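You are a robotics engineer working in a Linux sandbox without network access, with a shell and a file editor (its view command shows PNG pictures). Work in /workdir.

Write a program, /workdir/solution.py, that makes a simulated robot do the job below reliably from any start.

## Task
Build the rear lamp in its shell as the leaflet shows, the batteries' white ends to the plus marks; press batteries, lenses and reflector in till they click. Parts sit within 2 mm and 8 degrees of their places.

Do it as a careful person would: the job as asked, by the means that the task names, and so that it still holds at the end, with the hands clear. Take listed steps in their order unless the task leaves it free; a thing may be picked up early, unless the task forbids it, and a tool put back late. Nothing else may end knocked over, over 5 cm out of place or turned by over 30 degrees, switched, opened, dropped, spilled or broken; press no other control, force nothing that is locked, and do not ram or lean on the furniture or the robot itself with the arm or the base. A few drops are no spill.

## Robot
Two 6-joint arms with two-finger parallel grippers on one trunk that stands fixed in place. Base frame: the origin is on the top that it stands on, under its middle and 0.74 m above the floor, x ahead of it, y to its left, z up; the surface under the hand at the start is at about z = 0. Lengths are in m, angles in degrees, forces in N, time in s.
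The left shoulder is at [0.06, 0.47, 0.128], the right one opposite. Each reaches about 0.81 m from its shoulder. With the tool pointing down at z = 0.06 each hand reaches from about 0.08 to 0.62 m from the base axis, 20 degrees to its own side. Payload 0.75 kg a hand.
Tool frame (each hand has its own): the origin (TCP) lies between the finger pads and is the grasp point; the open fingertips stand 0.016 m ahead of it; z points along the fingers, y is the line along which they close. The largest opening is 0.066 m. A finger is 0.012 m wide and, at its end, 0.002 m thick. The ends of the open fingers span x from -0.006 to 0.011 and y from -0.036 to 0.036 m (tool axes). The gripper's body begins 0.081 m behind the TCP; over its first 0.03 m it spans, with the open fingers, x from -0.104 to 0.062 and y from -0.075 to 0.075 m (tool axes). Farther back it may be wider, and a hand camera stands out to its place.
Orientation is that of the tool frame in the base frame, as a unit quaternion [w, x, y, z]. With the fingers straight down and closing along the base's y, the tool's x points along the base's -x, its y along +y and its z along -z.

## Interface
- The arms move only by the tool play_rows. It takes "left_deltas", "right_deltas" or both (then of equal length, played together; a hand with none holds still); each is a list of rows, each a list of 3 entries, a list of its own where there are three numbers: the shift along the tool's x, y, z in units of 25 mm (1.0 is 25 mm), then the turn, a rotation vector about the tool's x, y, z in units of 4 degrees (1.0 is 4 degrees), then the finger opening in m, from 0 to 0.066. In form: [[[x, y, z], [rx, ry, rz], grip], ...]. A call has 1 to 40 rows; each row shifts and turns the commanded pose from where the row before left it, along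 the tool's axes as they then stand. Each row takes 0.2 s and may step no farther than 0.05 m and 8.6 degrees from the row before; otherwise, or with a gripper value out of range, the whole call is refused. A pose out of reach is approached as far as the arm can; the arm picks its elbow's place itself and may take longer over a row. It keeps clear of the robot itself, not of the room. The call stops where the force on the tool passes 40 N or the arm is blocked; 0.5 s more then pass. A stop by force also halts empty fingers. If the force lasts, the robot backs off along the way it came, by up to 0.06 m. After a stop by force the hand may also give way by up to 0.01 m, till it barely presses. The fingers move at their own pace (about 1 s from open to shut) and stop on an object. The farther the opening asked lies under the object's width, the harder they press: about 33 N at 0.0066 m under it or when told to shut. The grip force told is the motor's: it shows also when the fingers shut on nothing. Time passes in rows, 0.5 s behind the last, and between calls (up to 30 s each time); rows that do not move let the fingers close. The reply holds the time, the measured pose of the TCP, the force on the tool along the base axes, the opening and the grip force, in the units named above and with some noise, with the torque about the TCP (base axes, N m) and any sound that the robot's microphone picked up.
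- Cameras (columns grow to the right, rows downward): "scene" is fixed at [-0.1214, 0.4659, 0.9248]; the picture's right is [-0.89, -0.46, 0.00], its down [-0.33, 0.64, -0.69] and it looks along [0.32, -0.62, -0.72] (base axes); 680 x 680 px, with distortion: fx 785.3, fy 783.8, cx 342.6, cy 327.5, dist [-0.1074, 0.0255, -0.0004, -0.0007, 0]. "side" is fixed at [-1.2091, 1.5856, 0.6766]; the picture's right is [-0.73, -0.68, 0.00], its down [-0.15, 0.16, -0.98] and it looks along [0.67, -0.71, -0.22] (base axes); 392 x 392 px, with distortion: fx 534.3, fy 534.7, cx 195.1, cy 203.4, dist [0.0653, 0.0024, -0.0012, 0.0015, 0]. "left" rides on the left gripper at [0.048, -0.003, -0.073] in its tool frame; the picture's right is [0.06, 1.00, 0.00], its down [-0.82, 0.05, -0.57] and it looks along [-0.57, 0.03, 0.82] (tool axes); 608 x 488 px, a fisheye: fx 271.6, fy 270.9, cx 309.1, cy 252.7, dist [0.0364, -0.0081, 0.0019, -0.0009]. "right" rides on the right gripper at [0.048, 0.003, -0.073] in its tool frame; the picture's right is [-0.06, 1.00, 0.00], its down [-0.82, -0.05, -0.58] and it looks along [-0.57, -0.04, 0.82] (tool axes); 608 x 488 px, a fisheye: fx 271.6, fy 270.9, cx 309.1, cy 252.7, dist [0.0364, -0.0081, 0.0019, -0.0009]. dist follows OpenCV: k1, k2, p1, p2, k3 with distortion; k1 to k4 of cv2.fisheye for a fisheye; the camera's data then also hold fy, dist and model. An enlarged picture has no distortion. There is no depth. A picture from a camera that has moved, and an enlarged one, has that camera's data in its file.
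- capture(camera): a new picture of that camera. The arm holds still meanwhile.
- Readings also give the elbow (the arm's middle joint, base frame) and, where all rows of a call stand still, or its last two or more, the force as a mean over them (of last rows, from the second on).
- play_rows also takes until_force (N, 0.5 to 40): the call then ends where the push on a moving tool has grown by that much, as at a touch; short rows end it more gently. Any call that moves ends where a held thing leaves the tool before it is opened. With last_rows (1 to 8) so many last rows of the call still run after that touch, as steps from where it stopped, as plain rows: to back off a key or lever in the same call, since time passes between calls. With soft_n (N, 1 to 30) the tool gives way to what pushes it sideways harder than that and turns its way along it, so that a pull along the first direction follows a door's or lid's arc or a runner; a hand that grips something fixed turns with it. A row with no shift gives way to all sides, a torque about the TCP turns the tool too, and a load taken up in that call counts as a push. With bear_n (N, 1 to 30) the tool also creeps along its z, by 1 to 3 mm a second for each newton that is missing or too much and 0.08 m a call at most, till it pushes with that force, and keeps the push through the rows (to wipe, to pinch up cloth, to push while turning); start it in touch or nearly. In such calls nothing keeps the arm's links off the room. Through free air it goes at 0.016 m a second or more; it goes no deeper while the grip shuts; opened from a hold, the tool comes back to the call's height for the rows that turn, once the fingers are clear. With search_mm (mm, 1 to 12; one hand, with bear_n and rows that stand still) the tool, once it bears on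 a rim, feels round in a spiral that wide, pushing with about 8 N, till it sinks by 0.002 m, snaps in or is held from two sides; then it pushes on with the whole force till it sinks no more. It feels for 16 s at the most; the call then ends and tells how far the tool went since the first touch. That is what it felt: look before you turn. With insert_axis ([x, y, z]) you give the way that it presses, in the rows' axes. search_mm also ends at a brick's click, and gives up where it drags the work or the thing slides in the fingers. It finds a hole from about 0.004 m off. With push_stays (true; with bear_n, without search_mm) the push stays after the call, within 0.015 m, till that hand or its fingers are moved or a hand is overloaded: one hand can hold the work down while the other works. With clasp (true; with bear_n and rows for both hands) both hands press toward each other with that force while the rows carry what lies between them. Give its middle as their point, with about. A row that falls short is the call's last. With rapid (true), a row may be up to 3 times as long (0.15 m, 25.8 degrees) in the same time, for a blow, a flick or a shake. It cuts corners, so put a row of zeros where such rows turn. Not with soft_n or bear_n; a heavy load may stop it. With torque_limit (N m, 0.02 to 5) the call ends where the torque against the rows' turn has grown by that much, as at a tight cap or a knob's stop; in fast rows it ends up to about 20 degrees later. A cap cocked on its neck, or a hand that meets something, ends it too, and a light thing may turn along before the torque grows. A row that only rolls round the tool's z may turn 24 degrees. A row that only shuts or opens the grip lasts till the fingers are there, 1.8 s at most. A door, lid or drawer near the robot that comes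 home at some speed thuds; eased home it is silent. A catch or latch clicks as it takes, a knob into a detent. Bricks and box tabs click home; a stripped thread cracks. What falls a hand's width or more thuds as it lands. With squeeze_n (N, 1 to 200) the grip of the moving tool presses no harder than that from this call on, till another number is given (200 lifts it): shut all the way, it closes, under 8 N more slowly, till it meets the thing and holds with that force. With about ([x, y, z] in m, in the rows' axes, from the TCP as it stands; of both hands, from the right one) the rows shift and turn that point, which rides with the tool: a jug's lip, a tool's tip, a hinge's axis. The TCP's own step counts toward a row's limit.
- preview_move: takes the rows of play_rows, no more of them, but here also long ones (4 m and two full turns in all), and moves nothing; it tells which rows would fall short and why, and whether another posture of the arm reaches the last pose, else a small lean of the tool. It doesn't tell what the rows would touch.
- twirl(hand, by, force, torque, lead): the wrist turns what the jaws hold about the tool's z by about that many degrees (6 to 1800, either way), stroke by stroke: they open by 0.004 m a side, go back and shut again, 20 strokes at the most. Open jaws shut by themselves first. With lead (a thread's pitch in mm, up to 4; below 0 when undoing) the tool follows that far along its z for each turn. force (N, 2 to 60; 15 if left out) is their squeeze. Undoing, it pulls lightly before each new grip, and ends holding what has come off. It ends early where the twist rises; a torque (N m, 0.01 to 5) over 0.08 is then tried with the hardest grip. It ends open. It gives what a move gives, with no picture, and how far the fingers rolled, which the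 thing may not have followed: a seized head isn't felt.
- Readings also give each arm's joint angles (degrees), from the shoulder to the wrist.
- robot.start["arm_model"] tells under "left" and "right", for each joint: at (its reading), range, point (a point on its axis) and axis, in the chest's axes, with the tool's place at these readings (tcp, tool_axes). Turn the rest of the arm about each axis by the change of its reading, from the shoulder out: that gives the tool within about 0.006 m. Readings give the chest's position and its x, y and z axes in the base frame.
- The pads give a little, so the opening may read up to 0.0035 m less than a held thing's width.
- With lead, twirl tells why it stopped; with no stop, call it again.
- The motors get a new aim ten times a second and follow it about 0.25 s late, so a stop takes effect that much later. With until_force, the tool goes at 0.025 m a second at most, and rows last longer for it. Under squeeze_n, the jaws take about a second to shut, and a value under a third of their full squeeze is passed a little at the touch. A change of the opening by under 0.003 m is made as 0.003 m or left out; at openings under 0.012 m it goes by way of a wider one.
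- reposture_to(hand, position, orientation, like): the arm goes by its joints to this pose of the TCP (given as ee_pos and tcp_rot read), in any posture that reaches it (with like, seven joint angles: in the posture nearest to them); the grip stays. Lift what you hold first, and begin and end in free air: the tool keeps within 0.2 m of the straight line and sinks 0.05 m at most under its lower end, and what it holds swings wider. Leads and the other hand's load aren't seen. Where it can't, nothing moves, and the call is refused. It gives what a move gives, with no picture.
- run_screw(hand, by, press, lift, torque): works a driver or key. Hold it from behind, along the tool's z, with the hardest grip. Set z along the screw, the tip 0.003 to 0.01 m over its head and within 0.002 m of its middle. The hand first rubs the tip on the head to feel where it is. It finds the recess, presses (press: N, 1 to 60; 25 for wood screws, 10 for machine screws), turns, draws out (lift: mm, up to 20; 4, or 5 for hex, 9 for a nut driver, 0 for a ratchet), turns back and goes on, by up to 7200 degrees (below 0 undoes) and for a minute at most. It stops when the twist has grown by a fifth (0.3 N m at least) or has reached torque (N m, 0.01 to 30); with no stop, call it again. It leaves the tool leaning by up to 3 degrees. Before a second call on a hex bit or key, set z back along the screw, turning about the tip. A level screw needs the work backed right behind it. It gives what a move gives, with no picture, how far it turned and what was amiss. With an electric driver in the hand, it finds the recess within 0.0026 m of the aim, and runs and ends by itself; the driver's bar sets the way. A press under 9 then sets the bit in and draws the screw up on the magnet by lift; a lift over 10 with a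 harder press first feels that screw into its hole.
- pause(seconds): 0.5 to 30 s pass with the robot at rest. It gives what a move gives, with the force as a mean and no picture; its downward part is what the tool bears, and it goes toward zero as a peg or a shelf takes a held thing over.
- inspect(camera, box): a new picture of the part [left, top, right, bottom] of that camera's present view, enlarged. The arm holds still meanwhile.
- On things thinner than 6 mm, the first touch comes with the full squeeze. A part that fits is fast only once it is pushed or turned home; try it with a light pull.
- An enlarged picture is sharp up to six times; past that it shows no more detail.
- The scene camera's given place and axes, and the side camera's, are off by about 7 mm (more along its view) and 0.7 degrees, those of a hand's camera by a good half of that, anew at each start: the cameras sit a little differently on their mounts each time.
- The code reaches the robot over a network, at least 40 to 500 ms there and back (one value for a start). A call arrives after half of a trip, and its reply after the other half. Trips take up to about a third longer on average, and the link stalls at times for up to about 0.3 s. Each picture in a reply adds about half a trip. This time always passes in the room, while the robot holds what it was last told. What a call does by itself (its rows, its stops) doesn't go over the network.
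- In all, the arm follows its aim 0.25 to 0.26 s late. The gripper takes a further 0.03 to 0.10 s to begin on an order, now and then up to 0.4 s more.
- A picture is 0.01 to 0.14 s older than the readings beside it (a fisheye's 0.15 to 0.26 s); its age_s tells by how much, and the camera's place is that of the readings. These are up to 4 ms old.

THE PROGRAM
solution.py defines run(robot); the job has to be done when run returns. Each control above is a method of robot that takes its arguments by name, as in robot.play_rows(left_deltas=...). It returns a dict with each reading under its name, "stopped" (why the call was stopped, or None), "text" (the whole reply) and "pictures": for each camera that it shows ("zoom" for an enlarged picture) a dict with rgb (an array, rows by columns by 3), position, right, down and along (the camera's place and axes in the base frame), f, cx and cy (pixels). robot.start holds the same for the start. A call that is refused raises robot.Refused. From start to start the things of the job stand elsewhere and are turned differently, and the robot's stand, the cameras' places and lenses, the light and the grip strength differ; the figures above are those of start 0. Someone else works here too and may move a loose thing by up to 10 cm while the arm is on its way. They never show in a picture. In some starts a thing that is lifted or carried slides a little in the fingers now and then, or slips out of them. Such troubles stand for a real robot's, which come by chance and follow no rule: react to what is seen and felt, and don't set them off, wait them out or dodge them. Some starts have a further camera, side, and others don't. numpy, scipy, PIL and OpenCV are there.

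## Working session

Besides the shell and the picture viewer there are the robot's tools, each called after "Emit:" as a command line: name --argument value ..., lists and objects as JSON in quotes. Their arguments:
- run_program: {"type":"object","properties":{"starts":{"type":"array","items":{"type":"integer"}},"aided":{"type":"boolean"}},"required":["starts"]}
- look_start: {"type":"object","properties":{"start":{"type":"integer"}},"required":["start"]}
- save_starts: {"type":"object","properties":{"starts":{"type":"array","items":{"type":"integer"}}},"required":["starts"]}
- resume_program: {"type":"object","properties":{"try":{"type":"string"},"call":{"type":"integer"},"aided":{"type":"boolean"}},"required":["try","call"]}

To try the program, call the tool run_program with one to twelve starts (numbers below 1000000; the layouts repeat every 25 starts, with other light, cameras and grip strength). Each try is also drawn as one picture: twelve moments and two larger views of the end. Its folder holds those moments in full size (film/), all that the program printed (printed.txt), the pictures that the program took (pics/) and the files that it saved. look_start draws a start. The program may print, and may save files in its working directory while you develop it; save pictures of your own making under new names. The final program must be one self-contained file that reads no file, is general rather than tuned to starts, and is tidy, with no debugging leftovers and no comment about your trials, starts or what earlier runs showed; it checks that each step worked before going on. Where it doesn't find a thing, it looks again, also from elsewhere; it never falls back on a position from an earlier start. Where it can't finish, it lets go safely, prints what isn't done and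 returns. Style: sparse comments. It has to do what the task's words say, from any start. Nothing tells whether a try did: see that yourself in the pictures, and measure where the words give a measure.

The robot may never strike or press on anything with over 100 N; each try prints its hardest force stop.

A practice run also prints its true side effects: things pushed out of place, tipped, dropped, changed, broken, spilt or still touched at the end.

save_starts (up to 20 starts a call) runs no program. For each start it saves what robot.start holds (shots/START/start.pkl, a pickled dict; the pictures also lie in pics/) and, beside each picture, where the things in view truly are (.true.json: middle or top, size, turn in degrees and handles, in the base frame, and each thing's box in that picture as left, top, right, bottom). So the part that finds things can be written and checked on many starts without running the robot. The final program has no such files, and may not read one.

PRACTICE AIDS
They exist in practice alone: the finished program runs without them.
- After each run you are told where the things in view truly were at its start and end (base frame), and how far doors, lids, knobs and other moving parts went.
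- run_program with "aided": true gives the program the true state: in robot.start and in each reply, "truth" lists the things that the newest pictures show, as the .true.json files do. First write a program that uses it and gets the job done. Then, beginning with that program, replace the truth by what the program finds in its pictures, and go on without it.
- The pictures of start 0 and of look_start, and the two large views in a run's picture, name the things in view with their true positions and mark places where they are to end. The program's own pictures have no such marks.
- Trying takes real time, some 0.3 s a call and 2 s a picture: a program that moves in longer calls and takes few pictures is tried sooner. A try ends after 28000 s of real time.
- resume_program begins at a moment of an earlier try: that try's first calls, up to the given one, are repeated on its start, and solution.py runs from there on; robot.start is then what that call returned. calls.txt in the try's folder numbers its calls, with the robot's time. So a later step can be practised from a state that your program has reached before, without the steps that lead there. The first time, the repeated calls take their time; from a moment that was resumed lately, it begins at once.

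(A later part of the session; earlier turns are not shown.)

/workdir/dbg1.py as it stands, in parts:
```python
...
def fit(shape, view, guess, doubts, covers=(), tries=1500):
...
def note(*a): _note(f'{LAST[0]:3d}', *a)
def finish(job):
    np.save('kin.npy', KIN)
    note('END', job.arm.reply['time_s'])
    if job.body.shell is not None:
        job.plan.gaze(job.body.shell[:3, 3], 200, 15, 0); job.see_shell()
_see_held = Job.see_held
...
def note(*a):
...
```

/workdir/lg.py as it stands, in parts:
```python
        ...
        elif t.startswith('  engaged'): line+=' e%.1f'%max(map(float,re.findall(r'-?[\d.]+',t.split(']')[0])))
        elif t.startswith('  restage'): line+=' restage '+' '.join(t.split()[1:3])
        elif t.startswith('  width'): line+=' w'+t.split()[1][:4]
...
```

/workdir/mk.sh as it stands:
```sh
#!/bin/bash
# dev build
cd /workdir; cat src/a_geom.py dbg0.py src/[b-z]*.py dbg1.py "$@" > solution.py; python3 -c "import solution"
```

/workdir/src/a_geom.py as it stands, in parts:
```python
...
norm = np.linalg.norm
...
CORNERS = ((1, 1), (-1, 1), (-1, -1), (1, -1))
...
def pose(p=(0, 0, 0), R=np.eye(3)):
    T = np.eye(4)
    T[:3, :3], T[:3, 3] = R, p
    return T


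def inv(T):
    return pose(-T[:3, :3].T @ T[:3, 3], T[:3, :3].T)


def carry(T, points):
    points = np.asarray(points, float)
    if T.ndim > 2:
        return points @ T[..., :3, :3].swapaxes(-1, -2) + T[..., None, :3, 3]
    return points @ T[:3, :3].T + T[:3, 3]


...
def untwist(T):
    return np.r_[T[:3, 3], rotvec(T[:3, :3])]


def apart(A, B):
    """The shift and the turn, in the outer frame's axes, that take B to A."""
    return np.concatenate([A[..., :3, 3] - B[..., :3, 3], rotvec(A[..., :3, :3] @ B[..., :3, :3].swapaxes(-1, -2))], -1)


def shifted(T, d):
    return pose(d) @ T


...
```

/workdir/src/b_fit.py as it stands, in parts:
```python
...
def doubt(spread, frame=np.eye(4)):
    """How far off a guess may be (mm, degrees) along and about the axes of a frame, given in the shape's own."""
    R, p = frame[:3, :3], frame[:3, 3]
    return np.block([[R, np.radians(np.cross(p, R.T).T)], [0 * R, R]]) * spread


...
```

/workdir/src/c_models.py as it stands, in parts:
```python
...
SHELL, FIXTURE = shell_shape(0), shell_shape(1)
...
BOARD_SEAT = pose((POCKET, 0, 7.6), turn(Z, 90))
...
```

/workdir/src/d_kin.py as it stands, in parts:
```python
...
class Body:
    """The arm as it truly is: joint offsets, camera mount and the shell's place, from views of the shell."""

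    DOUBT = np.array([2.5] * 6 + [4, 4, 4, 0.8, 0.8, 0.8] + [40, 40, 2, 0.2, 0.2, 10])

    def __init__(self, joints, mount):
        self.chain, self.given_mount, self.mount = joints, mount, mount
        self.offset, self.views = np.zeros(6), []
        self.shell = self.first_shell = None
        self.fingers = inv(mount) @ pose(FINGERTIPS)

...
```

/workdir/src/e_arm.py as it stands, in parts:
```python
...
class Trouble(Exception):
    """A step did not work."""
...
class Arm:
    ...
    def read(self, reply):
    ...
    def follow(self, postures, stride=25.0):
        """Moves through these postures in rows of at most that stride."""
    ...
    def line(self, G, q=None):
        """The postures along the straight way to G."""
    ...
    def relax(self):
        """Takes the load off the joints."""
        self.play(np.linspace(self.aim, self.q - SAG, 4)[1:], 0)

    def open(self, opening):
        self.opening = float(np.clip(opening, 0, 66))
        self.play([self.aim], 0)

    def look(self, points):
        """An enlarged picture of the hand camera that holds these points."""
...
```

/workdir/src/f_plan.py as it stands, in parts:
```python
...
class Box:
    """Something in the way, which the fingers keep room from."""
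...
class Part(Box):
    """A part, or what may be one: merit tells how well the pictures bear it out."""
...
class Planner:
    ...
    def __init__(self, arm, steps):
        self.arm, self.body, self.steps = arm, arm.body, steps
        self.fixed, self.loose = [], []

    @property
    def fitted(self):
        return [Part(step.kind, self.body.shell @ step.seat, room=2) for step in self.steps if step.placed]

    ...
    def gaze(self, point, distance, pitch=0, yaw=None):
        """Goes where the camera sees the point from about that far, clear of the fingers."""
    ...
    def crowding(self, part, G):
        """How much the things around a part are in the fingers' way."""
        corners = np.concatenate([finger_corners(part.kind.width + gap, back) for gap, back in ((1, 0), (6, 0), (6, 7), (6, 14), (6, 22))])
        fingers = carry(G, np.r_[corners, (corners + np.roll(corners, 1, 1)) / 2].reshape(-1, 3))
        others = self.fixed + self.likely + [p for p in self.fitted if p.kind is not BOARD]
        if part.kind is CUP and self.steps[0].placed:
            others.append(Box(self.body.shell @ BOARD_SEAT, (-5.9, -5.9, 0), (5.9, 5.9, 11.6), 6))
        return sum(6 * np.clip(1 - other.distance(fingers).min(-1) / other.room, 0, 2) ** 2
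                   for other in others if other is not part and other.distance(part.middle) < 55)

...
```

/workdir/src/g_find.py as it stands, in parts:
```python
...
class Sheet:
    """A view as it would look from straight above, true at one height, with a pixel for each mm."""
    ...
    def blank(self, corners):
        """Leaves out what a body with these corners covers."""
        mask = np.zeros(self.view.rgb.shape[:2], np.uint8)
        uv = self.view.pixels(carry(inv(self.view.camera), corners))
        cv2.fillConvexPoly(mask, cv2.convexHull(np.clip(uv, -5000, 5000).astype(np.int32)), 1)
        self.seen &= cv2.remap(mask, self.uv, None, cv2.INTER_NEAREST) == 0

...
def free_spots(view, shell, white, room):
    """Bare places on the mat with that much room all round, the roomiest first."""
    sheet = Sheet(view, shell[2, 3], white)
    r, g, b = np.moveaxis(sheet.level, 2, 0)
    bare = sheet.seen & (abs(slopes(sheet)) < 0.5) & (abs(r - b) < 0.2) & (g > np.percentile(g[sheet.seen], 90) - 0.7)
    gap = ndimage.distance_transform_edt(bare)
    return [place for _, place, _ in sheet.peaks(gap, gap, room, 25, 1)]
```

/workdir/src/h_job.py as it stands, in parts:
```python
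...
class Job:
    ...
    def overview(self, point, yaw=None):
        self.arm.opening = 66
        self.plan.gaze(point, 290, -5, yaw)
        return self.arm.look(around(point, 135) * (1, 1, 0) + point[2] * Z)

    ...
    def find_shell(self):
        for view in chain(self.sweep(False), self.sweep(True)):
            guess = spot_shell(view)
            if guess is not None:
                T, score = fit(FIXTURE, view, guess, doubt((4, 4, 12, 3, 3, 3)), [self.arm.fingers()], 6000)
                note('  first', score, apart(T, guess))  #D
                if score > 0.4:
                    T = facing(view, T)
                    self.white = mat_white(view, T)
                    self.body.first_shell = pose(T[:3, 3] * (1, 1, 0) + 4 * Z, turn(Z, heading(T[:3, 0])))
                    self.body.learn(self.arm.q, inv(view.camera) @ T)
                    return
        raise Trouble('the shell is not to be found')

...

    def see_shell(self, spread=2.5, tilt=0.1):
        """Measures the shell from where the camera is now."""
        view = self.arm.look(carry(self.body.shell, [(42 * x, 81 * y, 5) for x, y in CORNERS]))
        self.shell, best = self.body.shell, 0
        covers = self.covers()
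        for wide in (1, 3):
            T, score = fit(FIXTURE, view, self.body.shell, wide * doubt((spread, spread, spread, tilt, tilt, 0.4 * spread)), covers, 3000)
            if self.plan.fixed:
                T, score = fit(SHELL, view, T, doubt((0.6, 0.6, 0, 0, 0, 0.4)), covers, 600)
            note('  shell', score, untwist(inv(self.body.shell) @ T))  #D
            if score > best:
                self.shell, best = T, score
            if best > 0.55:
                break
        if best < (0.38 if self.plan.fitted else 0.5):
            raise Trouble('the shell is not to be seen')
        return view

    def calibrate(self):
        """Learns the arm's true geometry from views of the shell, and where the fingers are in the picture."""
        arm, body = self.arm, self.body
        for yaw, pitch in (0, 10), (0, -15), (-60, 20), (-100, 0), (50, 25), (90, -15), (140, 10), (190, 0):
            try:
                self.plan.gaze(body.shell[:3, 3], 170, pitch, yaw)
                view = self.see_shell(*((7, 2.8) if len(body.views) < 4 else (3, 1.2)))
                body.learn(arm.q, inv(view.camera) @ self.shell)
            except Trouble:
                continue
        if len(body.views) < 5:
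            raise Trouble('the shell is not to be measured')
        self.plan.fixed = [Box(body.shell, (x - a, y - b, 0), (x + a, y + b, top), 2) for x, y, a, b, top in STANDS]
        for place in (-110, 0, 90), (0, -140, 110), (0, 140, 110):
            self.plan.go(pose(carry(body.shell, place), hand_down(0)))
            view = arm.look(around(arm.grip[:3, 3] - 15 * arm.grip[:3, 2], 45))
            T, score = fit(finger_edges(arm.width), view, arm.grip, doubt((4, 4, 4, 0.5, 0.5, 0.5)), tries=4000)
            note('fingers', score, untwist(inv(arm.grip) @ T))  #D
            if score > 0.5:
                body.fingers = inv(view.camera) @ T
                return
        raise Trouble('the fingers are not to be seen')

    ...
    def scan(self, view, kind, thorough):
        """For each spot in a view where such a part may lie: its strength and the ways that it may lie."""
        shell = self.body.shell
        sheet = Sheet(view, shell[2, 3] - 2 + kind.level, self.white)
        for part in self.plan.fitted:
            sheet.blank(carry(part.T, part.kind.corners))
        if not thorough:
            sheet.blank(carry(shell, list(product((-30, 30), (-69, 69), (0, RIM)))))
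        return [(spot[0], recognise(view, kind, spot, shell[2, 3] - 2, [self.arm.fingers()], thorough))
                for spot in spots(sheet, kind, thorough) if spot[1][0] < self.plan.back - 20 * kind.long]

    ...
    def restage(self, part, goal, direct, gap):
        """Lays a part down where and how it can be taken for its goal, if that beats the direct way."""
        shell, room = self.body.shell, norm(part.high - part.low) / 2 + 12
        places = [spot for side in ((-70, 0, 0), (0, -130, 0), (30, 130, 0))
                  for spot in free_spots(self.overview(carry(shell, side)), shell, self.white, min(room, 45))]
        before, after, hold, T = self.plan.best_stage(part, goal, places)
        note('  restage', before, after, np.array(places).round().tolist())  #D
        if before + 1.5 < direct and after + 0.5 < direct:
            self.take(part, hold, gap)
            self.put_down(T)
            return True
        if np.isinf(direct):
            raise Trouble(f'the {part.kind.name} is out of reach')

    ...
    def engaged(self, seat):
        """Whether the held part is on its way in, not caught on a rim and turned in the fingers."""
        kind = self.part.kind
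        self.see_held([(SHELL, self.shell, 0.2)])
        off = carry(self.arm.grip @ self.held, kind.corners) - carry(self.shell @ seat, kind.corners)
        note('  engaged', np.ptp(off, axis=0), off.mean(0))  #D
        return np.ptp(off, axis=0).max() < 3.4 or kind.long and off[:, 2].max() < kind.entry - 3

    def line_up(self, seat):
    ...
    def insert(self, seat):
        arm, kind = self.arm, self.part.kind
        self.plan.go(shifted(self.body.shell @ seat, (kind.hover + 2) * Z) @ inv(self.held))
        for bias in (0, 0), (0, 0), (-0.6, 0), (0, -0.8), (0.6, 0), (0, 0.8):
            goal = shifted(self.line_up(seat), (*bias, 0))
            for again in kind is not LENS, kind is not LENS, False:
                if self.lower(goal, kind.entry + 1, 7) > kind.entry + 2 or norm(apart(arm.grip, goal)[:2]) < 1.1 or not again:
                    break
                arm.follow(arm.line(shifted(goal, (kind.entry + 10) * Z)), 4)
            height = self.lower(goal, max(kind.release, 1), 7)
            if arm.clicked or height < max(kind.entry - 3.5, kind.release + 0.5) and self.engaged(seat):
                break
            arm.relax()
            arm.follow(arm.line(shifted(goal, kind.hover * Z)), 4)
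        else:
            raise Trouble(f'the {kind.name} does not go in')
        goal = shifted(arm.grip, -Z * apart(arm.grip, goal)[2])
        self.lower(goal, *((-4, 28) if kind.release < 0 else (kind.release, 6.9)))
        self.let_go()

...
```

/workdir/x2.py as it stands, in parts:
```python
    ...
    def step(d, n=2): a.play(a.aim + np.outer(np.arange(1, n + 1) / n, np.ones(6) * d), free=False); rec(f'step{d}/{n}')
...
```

View /workdir/v/a.png

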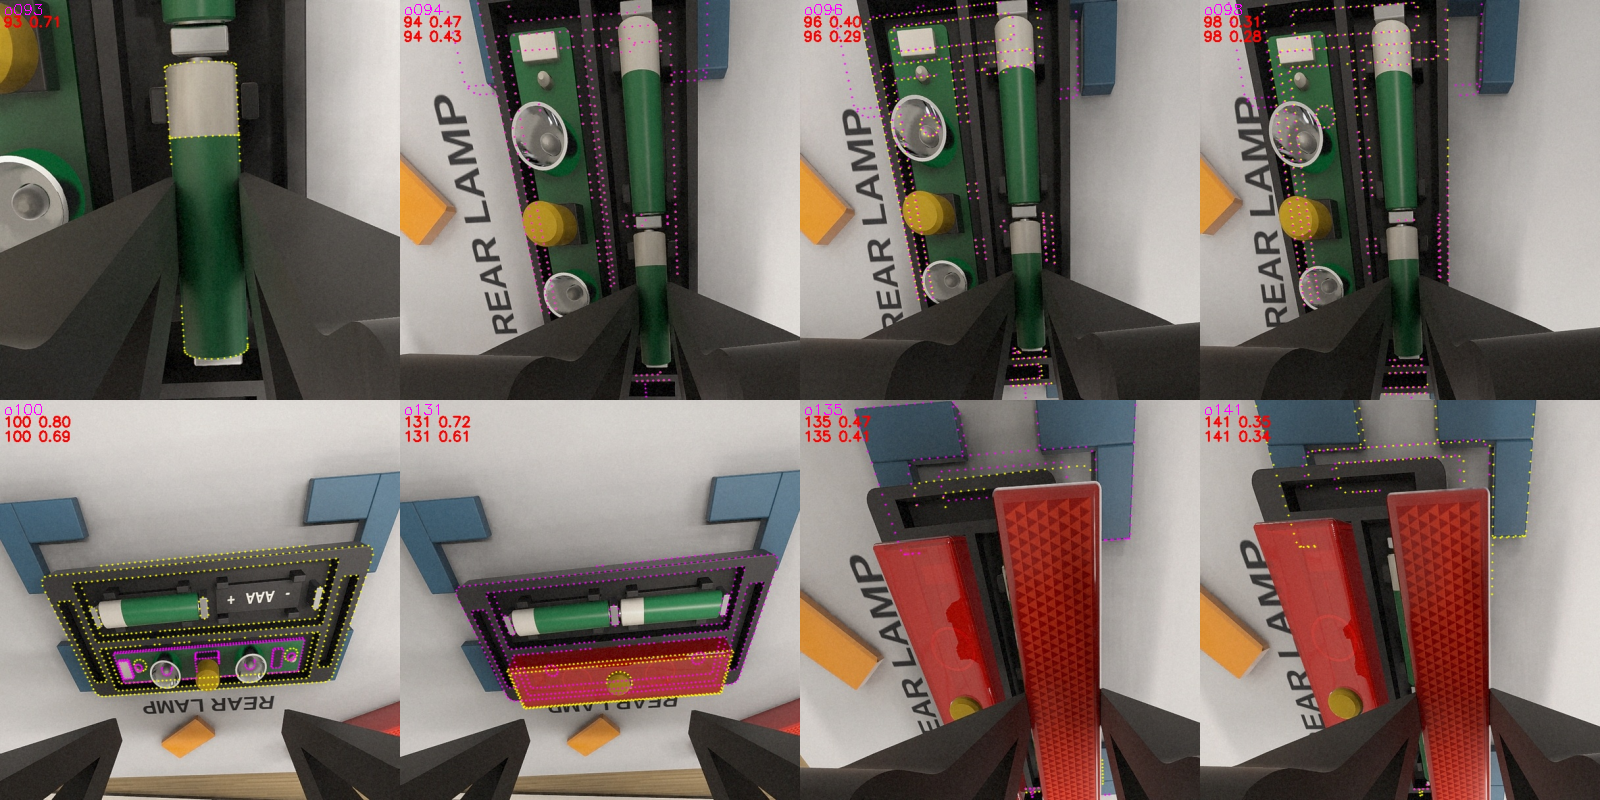

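```bash
cd /workdir && cp -r src old/src_c6 && python3 - <<'E'
import re
def sub(f, a, b, n=1):
    s=open(f).read(); assert s.count(a)>=1, a
    if n: assert s.count(a)==n, (a, s.count(a))
    open(f,'w').write(s.replace(a,b))
K,P,J='src/d_kin.py','src/f_plan.py','src/h_job.py'
sub(K,"joint offsets, camera mount and the shell's place, from views of the shell.","joint offsets, camera mount and the fixture's place, from views of the shell in it.")
sub(K,"self.shell = self.first_shell = None","self.fixture = self.first_seen = None")
sub(K,"self.first_shell","self.first_seen",2)
sub(K,"self.shell = self.first_seen @","self.fixture = self.first_seen @")
sub(P,"""        self.fixed, self.loose = [], []
""","""        self.fixed, self.loose, self.strayed = [], [], pose()

    @property
    def shell(self):
        return self.body.fixture @ self.strayed
""")
sub(P,"Part(step.kind, self.body.shell @ step.seat","Part(step.kind, self.shell @ step.seat")
sub(P,"Box(self.body.shell @ BOARD_SEAT","Box(self.shell @ BOARD_SEAT")
sub(P,"self.body.shell","self.body.fixture",3)
sub(J,"first_shell","first_seen")
sub(J,"""self.plan.gaze(body.shell[:3, 3], 170""","""self.plan.gaze(body.fixture[:3, 3], 170""")
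sub(J,"Box(body.shell, ","Box(body.fixture, ")
sub(J,"pose(carry(body.shell, place)","pose(carry(body.fixture, place)")
sub(J,"""        shell = self.body.shell
        sheet = Sheet(view, shell[2, 3] - 2 + kind.level, self.white)""","""        ground = self.body.fixture[2, 3] - 2
        sheet = Sheet(view, ground + kind.level, self.white)""")
sub(J,"sheet.blank(carry(shell, list","sheet.blank(carry(self.plan.shell, list")
sub(J,"spot, shell[2, 3] - 2, [self","spot, ground, [self")
sub(J,"""        shell, room = self.body.shell, norm(part.high - part.low) / 2 + 12
        places = [spot for side in ((-70, 0, 0), (0, -130, 0), (30, 130, 0))
                  for spot in free_spots(self.overview(carry(shell, side)), shell, self.white, min(room, 45))]""",
"""        fixture, room = self.body.fixture, norm(part.high - part.low) / 2 + 12
        places = [spot for side in ((-70, 0, 0), (0, -130, 0), (30, 130, 0))
                  for spot in free_spots(self.overview(carry(fixture, side)), fixture, self.white, min(room, 45))]""")
sub(J,"self.body.shell","self.plan.shell",0)
s=open(J).read()
a=s.index("    def see_shell"); b=s.index("    def calibrate")
s=s[:a]+'''    def shell_view(self):
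        return self.arm.look(carry(self.plan.shell, [(42 * x, 81 * y, 5) for x, y in CORNERS]))

    def see_shell(self, spread=2.5, tilt=0.1):
        """Measures the shell from where the camera is now."""
        plan, view = self.plan, self.shell_view()
        self.shell, best = plan.shell, 0
        covers = self.covers()
        for wide in (1, 3):
            T, score = fit(FIXTURE, view, plan.shell, wide * doubt((spread, spread, spread, tilt, tilt, 0.4 * spread)), covers, 3000)
            if plan.fixed:
                T, score = fit(SHELL, view, T, doubt((0.6, 0.6, 0, 0, 0, 0.4)), covers, 600)
            note('  shell', score, untwist(inv(plan.shell) @ T))  #D
            if score > best:
                self.shell, best = T, score
            if best > 0.55:
                break
        if best < (0.43 if plan.fitted else 0.5):
            raise Trouble('the shell is not to be seen')
        if plan.fixed and best > 0.58 and norm(apart(self.shell, plan.shell)[:3]) > 4:
            plan.strayed = inv(self.body.fixture) @ self.shell
            note('TROUBLE', 'strayed')  #D
        return view

'''+s[b:]
open(J,'w').write(s)
sub(J,"""        return np.ptp(off, axis=0).max() < 3.4 or kind.long and off[:, 2].max() < kind.entry - 3
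""","""        return np.ptp(off[:, :2], axis=0).max() < 3.4 and (np.ptp(off[:, 2]) < 3.4 or off[:, 2].max() < kind.entry - 2.5)

    def tight(self, seat):
        \"\"\"Whether the shell comes along when the held part is lifted a little.\"\"\"
        arm = self.arm
        arm.relax()
        arm.follow(arm.line(shifted(arm.grip, 4 * Z)), 2)
        T, score = fit(SHELL, self.shell_view(), shifted(self.shell, 1.5 * Z), doubt((1, 1, 2.5, 1.5, 2.5, 1)), self.covers(), 4000)
        note('  tight', score, apart(T @ seat, self.shell @ seat))  #D
        return score > 0.45 and apart(T @ seat, self.shell @ seat)[2] > 1.6
""")
sub(J,"""            if arm.clicked or height < max(kind.entry - 3.5, kind.release + 0.5) and self.engaged(seat):
                break
            arm.relax()
""","""            if arm.clicked or height < max(kind.entry - 3.5, kind.release + 0.5) and self.engaged(seat) or kind.press and self.tight(seat):
                break
            arm.relax()
""")
sub('dbg1.py',"job.body.shell is not None","job.body.fixture is not None")
sub('dbg1.py',"job.plan.gaze(job.body.shell[:3, 3], 200, 15, 0); job.see_shell()","with suppress(Trouble): job.plan.gaze(job.body.fixture[:3, 3], 200, 15, 0); job.see_shell()")
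sub('lg.py',"""        elif t.startswith('  restage')""","""        elif t.startswith('  tight'): line+=' TIGHT '+t.split('tight')[1].strip()[:28]
        elif t.startswith('  restage')""")
E
grep -n "\.shell\b" src/g_find.py; grep -n "shell" src/g_find.py | head -20
cat > x9.py <<'E'

_eng = Job.engaged
_once = set()
def engaged(self, seat):
    r = _eng(self, seat)
    if self.part.kind.press and self.step not in _once:
        _once.add(self.step); return False
    return r
Job.engaged = engaged
E
./mk.sh x9.py; awk '$1>=59 && $1<=68' runs/027_start9/log.txt | grep -v preview | cut -c1-200 | head -50
```

```text
48:def spot_shell(view):
66:def facing(view, shell):
67:    """Turns the shell's pose so that the pocket with the contacts and the lettering is at -x."""
71:        uv = view.pixels(carry(inv(view.camera) @ shell, floor * (side, 1, 1))).astype(np.float32)
74:    return shell if contrast[0] > contrast[1] else shell @ pose(R=turn(Z, 180))
77:def mat_white(view, shell):
79:    sheet = Sheet(view, shell[2, 3])
80:    near = sheet.rgb[sheet.seen & (norm(sheet.points - shell[:3, 3], axis=2) < 125)]
214:def free_spots(view, shell, white, room):
216:    sheet = Sheet(view, shell[2, 3], white)
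 59   shell 0.82 [-0.43 -0.69  0.08  0.07 -0.05  0.08]
 60   fitted 0.74 [-0.44  0.36  0.31 -0.03  0.1  -0.  ] button
 60   fitted 0.74 [-0.5   0.36  0.45 -0.04  0.09  0.  ] button
 61   ways [(0.29, [0.1, -1.0, 0.0]), (0.12, [-0.1, 1.0, -0.0])]
 61 battery [ 277.27 -375.9     7.86] cost 5.39 tilt 16.33
 62   over 0.70 [-0.45  0.55  0.44  0.12  0.02  0.01]
 62   at [-1.47 -0.69 -5.59  0.02  0.16 -0.07] [ 1.4  1.2 26. ]
 62 TROUBLE something is in the way of the fingers
 63   ways [(0.1, [0.1, -1.0, 0.0]), (-0.04, [-0.1, 1.0, -0.0])]
 64   ways [(0.37, [0.1, -1.0, 0.0])]
 64 battery [ 276.94 -375.71    8.18] cost 12.09 tilt 23.83
 64   restage 12.05 0.03 [[245.0, -221.0, 4.0], [369.0, -363.0, 4.0], [234.0, -183.0, 4.0]]
 65   over 0.69 [-0.11  0.19  0.11  0.52  0.06 -0.57]
 65   at [-1.04 -1.37 -1.71 -0.46 -0.02  0.47] [1.5 1.1 7.5]
 65   at [-1.14 -1.38 -1.63 -0.47 -0.    0.52] [ 4.7 -0.4 13.2]
 65   width 9.20 29.00 [-0.25 -2.09 -0.88 -0.3   0.15  0.24]
 66   held 0.68 [-0.28 -0.08  0.21 -0.15 -0.29 -0.4 ]
 66   held 0.68 [-0.28 -0.08  0.21 -0.15 -0.3  -0.4 ]
 66   held 0.68 [-0.28 -0.08  0.22 -0.15 -0.3  -0.4 ]
 67   shell 0.73 [-0.74 -0.4   0.29 -0.02 -0.04 -0.01]
 68   held 0.70 [ 0.11  0.05 -0.32  0.03  0.11  0.08]
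 68   held 0.70 [ 0.11  0.05 -0.32  0.03  0.11  0.09]
 68   held 0.70 [ 0.11  0.05 -0.32  0.03  0.11  0.09]
 68     low 20.70 [-0.52 -0.75 -0.29  0.44  0.36] [0.6 0.2 4.2]
 68     low 17.97 [-0.07 -0.96 -0.3   0.23  0.32] [-0.1 -0.2  3.5]
 68     low 15.30 [-0.84  1.34  0.16 -0.04 -0.03] [1.  0.6 3.5]
```

Emit:
run_program --starts '[2,5,10,11]' --aided true

```text
start 2: the program ran to its end; ended at 1087 s after 661 calls; force stops 0; side effects: none; picture: runs/028_start2/film.png
truly, at the start (base frame, m): circuit board middle [0.082, -0.211, 0.006], turned 137.0 degrees; mirror cup middle [0.443, -0.344, 0.009], turned -110.0 degrees; mirror cup middle [0.283, -0.39, 0.009], turned 85.0 degrees; lamp button middle [0.26, -0.136, 0.01], turned -77.0 degrees; battery middle [0.218, -0.355, 0.014], turned -90.0 degrees; side lens middle [0.254, -0.024, 0.007], turned -104.0 degrees; battery middle [0.373, -0.366, 0.009], turned -92.0 degrees; side lens middle [0.418, -0.226, 0.007], turned 38.0 degrees; lamp lens middle [0.128, -0.045, 0.011], turned 144.0 degrees; reflector middle [0.413, -0.091, 0.015], turned 117.0 degrees; new jockey wheel middle [0.238, 0.355, 0.015], turned -90.0 degrees; cage plate middle [0.44, 0.222, 0.014], turned -90.0 degrees; new jockey wheel middle [0.238, 0.27, 0.015], turned -90.0 degrees; leaflet middle [0.629, 0.25, 0.133], turned -90.0 degrees; thumb nut middle [0.277, 0.188, 0.013], turned -90.0 degrees; lamp shell middle [0.33, -0.21, 0.012], turned -90.0 degrees
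truly, at the end (base frame, m): circuit board middle [0.344, -0.209, 0.018], turned -90.0 degrees; mirror cup middle [0.345, -0.188, 0.019], turned 39.0 degrees; mirror cup middle [0.344, -0.231, 0.019], turned -169.0 degrees; lamp button middle [0.345, -0.209, 0.027], turned -63.0 degrees; battery middle [0.317, -0.185, 0.017], turned -90.0 degrees; side lens middle [0.331, -0.148, 0.018], turned 90.0 degrees; battery middle [0.317, -0.234, 0.016], turned -90.0 degrees; side lens middle [0.331, -0.271, 0.018], turned -90.0 degrees; lamp lens middle [0.344, -0.209, 0.018], turned -90.0 degrees; reflector middle [0.317, -0.209, 0.018], turned 90.0 degrees; lamp shell middle [0.331, -0.209, 0.012], turned -90.0 degrees; new jockey wheel middle [0.238, 0.355, 0.015], turned -90.0 degrees; leaflet middle [0.603, -0.259, 0.133], turned -97.0 degrees; cage plate middle [0.44, 0.222, 0.014], turned -90.0 degrees; new jockey wheel middle [0.238, 0.27, 0.015], turned -90.0 degrees; scrap tray middle [0.295, 0.082, 0.011], turned -90.0 degrees
The rear lamp is built.

start 5: the program ran to its end; ended at 1380 s after 819 calls; force stops 0; side effects: none; picture: runs/028_start5/film.png
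truly, at the start (base frame, m): circuit board middle [0.229, -0.167, 0.01], turned -24.0 degrees; mirror cup middle [0.135, -0.376, 0.005], turned 42.0 degrees; mirror cup middle [0.355, -0.359, 0.009], turned 85.0 degrees; lamp button middle [0.425, -0.157, 0.01], turned 107.0 degrees; battery middle [0.239, -0.281, 0.009], turned -68.0 degrees; side lens middle [0.094, -0.117, 0.003], turned 32.0 degrees; battery middle [0.279, -0.346, 0.009], turned -88.0 degrees; side lens middle [0.4, -0.33, 0.007], turned 157.0 degrees; lamp lens middle [0.373, -0.044, 0.015], turned -53.0 degrees; reflector middle [0.394, -0.442, 0.014], turned 56.0 degrees; new jockey wheel middle [0.238, 0.355, 0.015], turned -90.0 degrees; cage plate middle [0.44, 0.222, 0.014], turned -90.0 degrees; new jockey wheel middle [0.238, 0.27, 0.015], turned -90.0 degrees; leaflet middle [0.629, 0.25, 0.133], turned -90.0 degrees; thumb nut middle [0.277, 0.188, 0.013], turned -90.0 degrees; lamp shell middle [0.33, -0.21, 0.012], turned -90.0 degrees
truly, at the end (base frame, m): circuit board middle [0.344, -0.21, 0.018], turned -90.0 degrees; mirror cup middle [0.344, -0.232, 0.019], turned -168.0 degrees; mirror cup middle [0.344, -0.188, 0.019], turned 55.0 degrees; lamp button middle [0.344, -0.21, 0.027], turned 77.0 degrees; battery middle [0.317, -0.185, 0.016], turned -90.0 degrees; side lens middle [0.331, -0.148, 0.018], turned 90.0 degrees; battery middle [0.317, -0.234, 0.016], turned -90.0 degrees; side lens middle [0.331, -0.271, 0.018], turned -90.0 degrees; lamp lens middle [0.344, -0.209, 0.018], turned -90.0 degrees; reflector middle [0.317, -0.209, 0.018], turned -90.0 degrees; lamp shell middle [0.331, -0.209, 0.012], turned -90.0 degrees; new jockey wheel middle [0.238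, 0.355, 0.015], turned -90.0 degrees; leaflet middle [0.61, -0.261, 0.133], turned -91.0 degrees; cage plate middle [0.44, 0.222, 0.014], turned -90.0 degrees; new jockey wheel middle [0.238, 0.27, 0.015], turned -90.0 degrees; scrap tray middle [0.295, 0.082, 0.011], turned -90.0 degrees
The rear lamp is built.

start 10: the program ran to its end; ended at 1241 s after 705 calls; force stops 0; side effects: none; picture: runs/028_start10/film.png
truly, at the start (base frame, m): circuit board middle [0.12, -0.191, 0.006], turned 111.0 degrees; mirror cup middle [0.271, -0.29, 0.009], turned 74.0 degrees; mirror cup middle [0.395, 0.027, 0.005], turned -149.0 degrees; lamp button middle [0.083, -0.117, 0.006], turned -107.0 degrees; battery middle [0.235, -0.329, 0.009], turned -91.0 degrees; side lens middle [0.431, -0.218, 0.007], turned 21.0 degrees; battery middle [0.262, -0.355, 0.014], turned -90.0 degrees; side lens middle [0.429, -0.069, 0.007], turned -76.0 degrees; lamp lens middle [0.26, -0.208, 0.015], turned -77.0 degrees; reflector middle [0.371, -0.384, 0.015], turned -51.0 degrees; new jockey wheel middle [0.238, 0.355, 0.015], turned -90.0 degrees; cage plate middle [0.44, 0.222, 0.014], turned -90.0 degrees; new jockey wheel middle [0.238, 0.27, 0.015], turned -90.0 degrees; leaflet middle [0.629, 0.25, 0.133], turned -90.0 degrees; leaflet middle [0.598, -0.296, 0.133], turned -93.0 degrees; lamp shell middle [0.33, -0.21, 0.012], turned -90.0 degrees
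truly, at the end (base frame, m): circuit board middle [0.345, -0.21, 0.018], turned -90.0 degrees; mirror cup middle [0.345, -0.188, 0.019], turned 103.0 degrees; mirror cup middle [0.345, -0.231, 0.019], turned -90.0 degrees; lamp button middle [0.345, -0.209, 0.027], turned -137.0 degrees; battery middle [0.317, -0.185, 0.016], turned -90.0 degrees; side lens middle [0.331, -0.271, 0.018], turned -90.0 degrees; battery middle [0.317, -0.234, 0.016], turned -90.0 degrees; side lens middle [0.331, -0.148, 0.018], turned 90.0 degrees; lamp lens middle [0.344, -0.209, 0.018], turned -90.0 degrees; reflector middle [0.317, -0.209, 0.018], turned 90.0 degrees; lamp shell middle [0.331, -0.209, 0.012], turned -90.0 degrees; new jockey wheel middle [0.238, 0.355, 0.015], turned -90.0 degrees; leaflet middle [0.598, -0.296, 0.133], turned -93.0 degrees; cage plate middle [0.44, 0.222, 0.014], turned -90.0 degrees; new jockey wheel middle [0.238, 0.27, 0.015], turned -90.0 degrees; scrap tray middle [0.295, 0.082, 0.011], turned -90.0 degrees
The rear lamp is built.

start 11: the program ran to its end; ended at 1575 s after 807 calls; force stops 0; side effects: none; picture: runs/028_start11/film.png
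truly, at the start (base frame, m): circuit board middle [0.101, -0.308, 0.006], turned 118.0 degrees; mirror cup middle [0.409, -0.039, 0.009], turned -9.0 degrees; mirror cup middle [0.314, -0.104, 0.009], turned 57.0 degrees; lamp button middle [0.242, -0.235, 0.01], turned 99.0 degrees; battery middle [0.314, -0.333, 0.009], turned -89.0 degrees; side lens middle [0.397, -0.276, 0.007], turned 21.0 degrees; battery middle [0.281, -0.367, 0.009], turned -100.0 degrees; side lens middle [0.37, -0.07, 0.007], turned 14.0 degrees; lamp lens middle [0.118, -0.086, 0.011], turned 152.0 degrees; reflector middle [0.334, -0.448, 0.014], turned -88.0 degrees; new jockey wheel middle [0.238, 0.355, 0.015], turned -90.0 degrees; lamp shell middle [0.33, -0.21, 0.012], turned -90.0 degrees; cage plate middle [0.44, 0.222, 0.014], turned -90.0 degrees; new jockey wheel middle [0.238, 0.27, 0.015], turned -90.0 degrees; leaflet middle [0.629, 0.25, 0.133], turned -90.0 degrees; thumb nut middle [0.277, 0.188, 0.013], turned -90.0 degrees
truly, at the end (base frame, m): circuit board middle [0.344, -0.21, 0.018], turned -90.0 degrees; mirror cup middle [0.344, -0.231, 0.019], turned 7.0 degrees; mirror cup middle [0.344, -0.188, 0.019], turned -150.0 degrees; lamp button middle [0.344, -0.21, 0.027], turned 70.0 degrees; battery middle [0.317, -0.185, 0.016], turned -90.0 degrees; side lens middle [0.33, -0.271, 0.018], turned -90.0 degrees; side lens middle [0.33, -0.148, 0.018], turned 90.0 degrees; lamp lens middle [0.344, -0.21, 0.018], turned 90.0 degrees; reflector middle [0.317, -0.21, 0.018], turned -90.0 degrees; lamp shell middle [0.33, -0.21, 0.012], turned -90.0 degrees; leaflet middle [0.595, -0.203, 0.133], turned -91.0 degrees; new jockey wheel middle [0.238, 0.355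, 0.015], turned -90.0 degrees; scrap tray middle [0.295, 0.082, 0.011], turned -90.0 degrees; worn jockey wheel middle [0.47, 0.053, 0.003], turned -90.0 degrees; cage plate middle [0.44, 0.222, 0.014], turned -90.0 degrees; new jockey wheel middle [0.238, 0.27, 0.015], turned -90.0 degrees
Trying again: the side lens has gone.
The rear lamp is built.
```

```bash
cd /workdir && python3 lg.py 028 | sed 's/ pv!//g' | cut -c1-2600
```

```text
== 028_start10
........ ? pv |  19 circuit board c0.14 t1. o.81 w10.9.. e0.2. ? |  28 mirror cup c0.09 t4. o.78 w13.6.. e0.1.. ? pv |  39 mirror cup c0.06 t0. o.80 w14.3.. e0.1.. ? |  50 button c0.41 t9. o.84 w10.1.... e0.1.. ? pv |  65 battery c0.58 t11 o.65 w9.10.. e0.7 TIGHT 0.78 [-0.05 -0.02  3.24 -0.4 snap. ? pv |  76 battery c0.71 t11 o.58 w9.10.. e0.2 TIGHT 0.79 [-0.59 -0.52  2.17 -0.2 snap..... ? |  94 lamp lens c0.08 t0. o.78 w23.1.. e0.5 TIGHT 0.74 [-0.01 -0.16  0.26 -0.3.. e0.4 snap. ? | 109 reflector c0.01 t1. o.72 w23.1.. e0.4 TIGHT 0.76 [-0.55 -0.48  0.85 -0.1.. e0.3. snap. ? ? | 126 side lens cinf t90 restage 0.10 5.09 o.77 w38.1 ? ? | 131 side lens c5.12 t44 o.69 w38.1.. e0.3 TIGHT 0.74 [-0.84 -0.02  1.55 -0.3.. e0.4. snap. ? | 149 side lens cinf t90 restage 0.00 4.85 o.81 w38.1 ? ? | 154 side lens c4.89 t44 o.69 w38.1.. e0.4 TIGHT 0.77 [-0.74 -1.   -1.52  0.0.. e0.2. snap. END 1238.50.
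   shell [0.62 0.68 0.76] fitted [0.57 0.67 0.72] held [0.62 0.64 0.77] fingers ['0.92'] low 338
== 028_start11
........ ? pv |  19 circuit board c2.15 t19 o.76 w10.8.. e0.2. ? |  28 mirror cup c0.01 t0. o.67 w14.3.. e0.1.. ? |  39 mirror cup c0.02 t0. o.80 w13.6.. e0.1.. ? |  50 button c0.00 t0. o.75 w10.1.. e0.1.. ? pv |  61 battery c2.92 t7. o.63 w9.00.. e0.1 TIGHT 0.77 [-0.41  0.02  2.53 -0.6. snap. ? pv |  74 battery c0.01 t1. o.72 w9.00.. e0.2 TIGHT 0.78 [ 1.07  0.25  3.59 -0.2 snap..... ? |  92 lamp lens c0.62 t10 o.64 w23.1.. e0.6 TIGHT 0.76 [-0.3  -1.03  0.51  0.4.. e1.6 snap. ? pv | 107 reflector c0.81 t4. o.70 w23.1.. e0.4 TIGHT 0.79 [-0.14  0.12  0.04 -0.2.. e7.8 TIGHT 0.79 [-0.08 -0.07  0.14 -0.1.. e1.0. snap. ? ? | 130 side lens c5.01 t44 o.02 !!131 the side lens has gone!! x ? ? | 133 side lens cinf t90 restage 0.04 5.05 o.76 w38.3 ? | 137 side lens c4.87 t43 o.80 w38.3.. e0.3 TIGHT 0.78 [ 0.19 -0.14  0.2   0.0.. TIGHT 0.80 [-0.13 -0.09 -0.15  0.2.. e0.5. snap. ? ? | 165 side lens c7.38 t39 restage 0.02 4.86 o.67 w38.3 ? ? | 170 side lens c4.97 t45 o.70 w38.3.. e0.3 TIGHT 0.72 [-0.32 -0.21  0.08  0.0.. e0.6. snap. END 1571.00.
   shell [0.57 0.65 0.78] fitted [0.66 0.67 0.74] held [0.58 0.62 0.72] fingers ['0.93'] low 389
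== 028_start2
........ ? pv |  19 circuit board c0.31 t3. o.79 w10.8.. e0.3. ? pv |  28 mirror cup c0.37 t10 o.88 w13.7.. e0.2.. ? |  39 mirror cup c0.03 t0. o.77 w14.4.. e0.1.. ? |  50 button c0.00 t0. o.78 w10.4.... e0.1.. ? |  65 battery c0.04 t1. o.72 w9.10.. e0.9 TIGHT 0.82 [-0.45 -0.1   2.89  0.1 snap. ? pv |  76 battery c1.49 t15 o.62 w9.10.. snap..... ? |  92 lamp lens c1.10 t16 o.58 w23.0.. e1.2 TIGHT 0.77 [ 0.34 -0.37  0.21  0.0.. e1.1 snap. ? | 107 reflector c0.16 t0. o.74 w23.0.... e1.3 TIGHT 0.77 [-0.13 -0.08  0.8  -0.1.. e0.8. snap. ? ? | 128 side lens cinf t90 restage 0.05 5.10 o.73 w38.2 ? | 132 side lens c5.02 t43 o.81 w38.2.. e0.3 TIGHT 0.80 [-0.57 -0.46  2.41 -0.8. snap. ? ? | 146 side lens cinf t89 restage 0.06 4.81 o.76 w38.2 ? ? ? | 152 side lens c4.88 t45 o.75 w38.2.. e0.3 TIGHT 0.69 [ 0.43 -2.79  0.55  1.0.. e0.4. snap. END 1084.80.
   shell [0.58 0.66 0.75] fitted [0.59 0.67 0.71] held [0.61 0.67 0.72] fingers ['0.91'] low 301
== 028_start5
........ ? |  19 circuit board c0.14 t0. o.79 w10.8.. e0.4. ? |  28 mirror cup cinf t17 pv restage 3.25 0.00 o.82 w14.4. ? |  33 mirror cup c0.00 t0. o.75 w14.0.. e0.1.. ? |  44 mirror cup c0.01 t0. o.80 w14.0.. e0.1.. ? |  55 button c0.00 t0. o.82 w10.4.. e0.1.. ? ? pv |  67 battery c2.92 t7. o.69 w9.00.. e0.3 TIGHT 0.78 [ 0.34  0.65  3.76 -0.5. snap. ? pv |  80 battery c0.13 t2. o.59 w9.00.. snap..... ? |  96 lamp lens c0.01 t0. o.70 w22.7.. e0.6 TIGHT 0.73 [-0.34 -0.36  0.41 -0.1.. e0.7 snap. ? | 111 reflector c0.76 t6. o.65 w23.0.. e1.5 TIGHT 0.69 [ 1.06  0.07  0.28  0.1.. TIGHT 0.73 [-0.26  0.15  0.36 -0.2.. e1.1. snap. ? ? | 133 side lens cinf t89 restage 0.07 4.92 o.81 w38.2 ? ? | 138 side lens c4.96 t44 o.68 w38.2.. e0.5 TIGHT 0.65 [-0.62 -0.28 -0.02 -0.0.. e0.5. snap. ? pv | 156 side lens c5.68 t45 restage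 1.40 4.86 o.79 w38.2 ? ? ? ? | 163 side lens c4.85 t44 o.69 w38.2.. e0.5 TIGHT 0.65 [-0.32 -0.8  -0.76 -0.5.. e0.4. snap. END 1376.80.
   shell [0.56 0.65 0.75] fitted [0.6  0.67 0.72] held [0.53 0.6  0.69] fingers ['0.92'] low 350
```

```bash
cd /workdir && ./mk.sh && cp -r src old/src_c7
```

```text
(no output)
```

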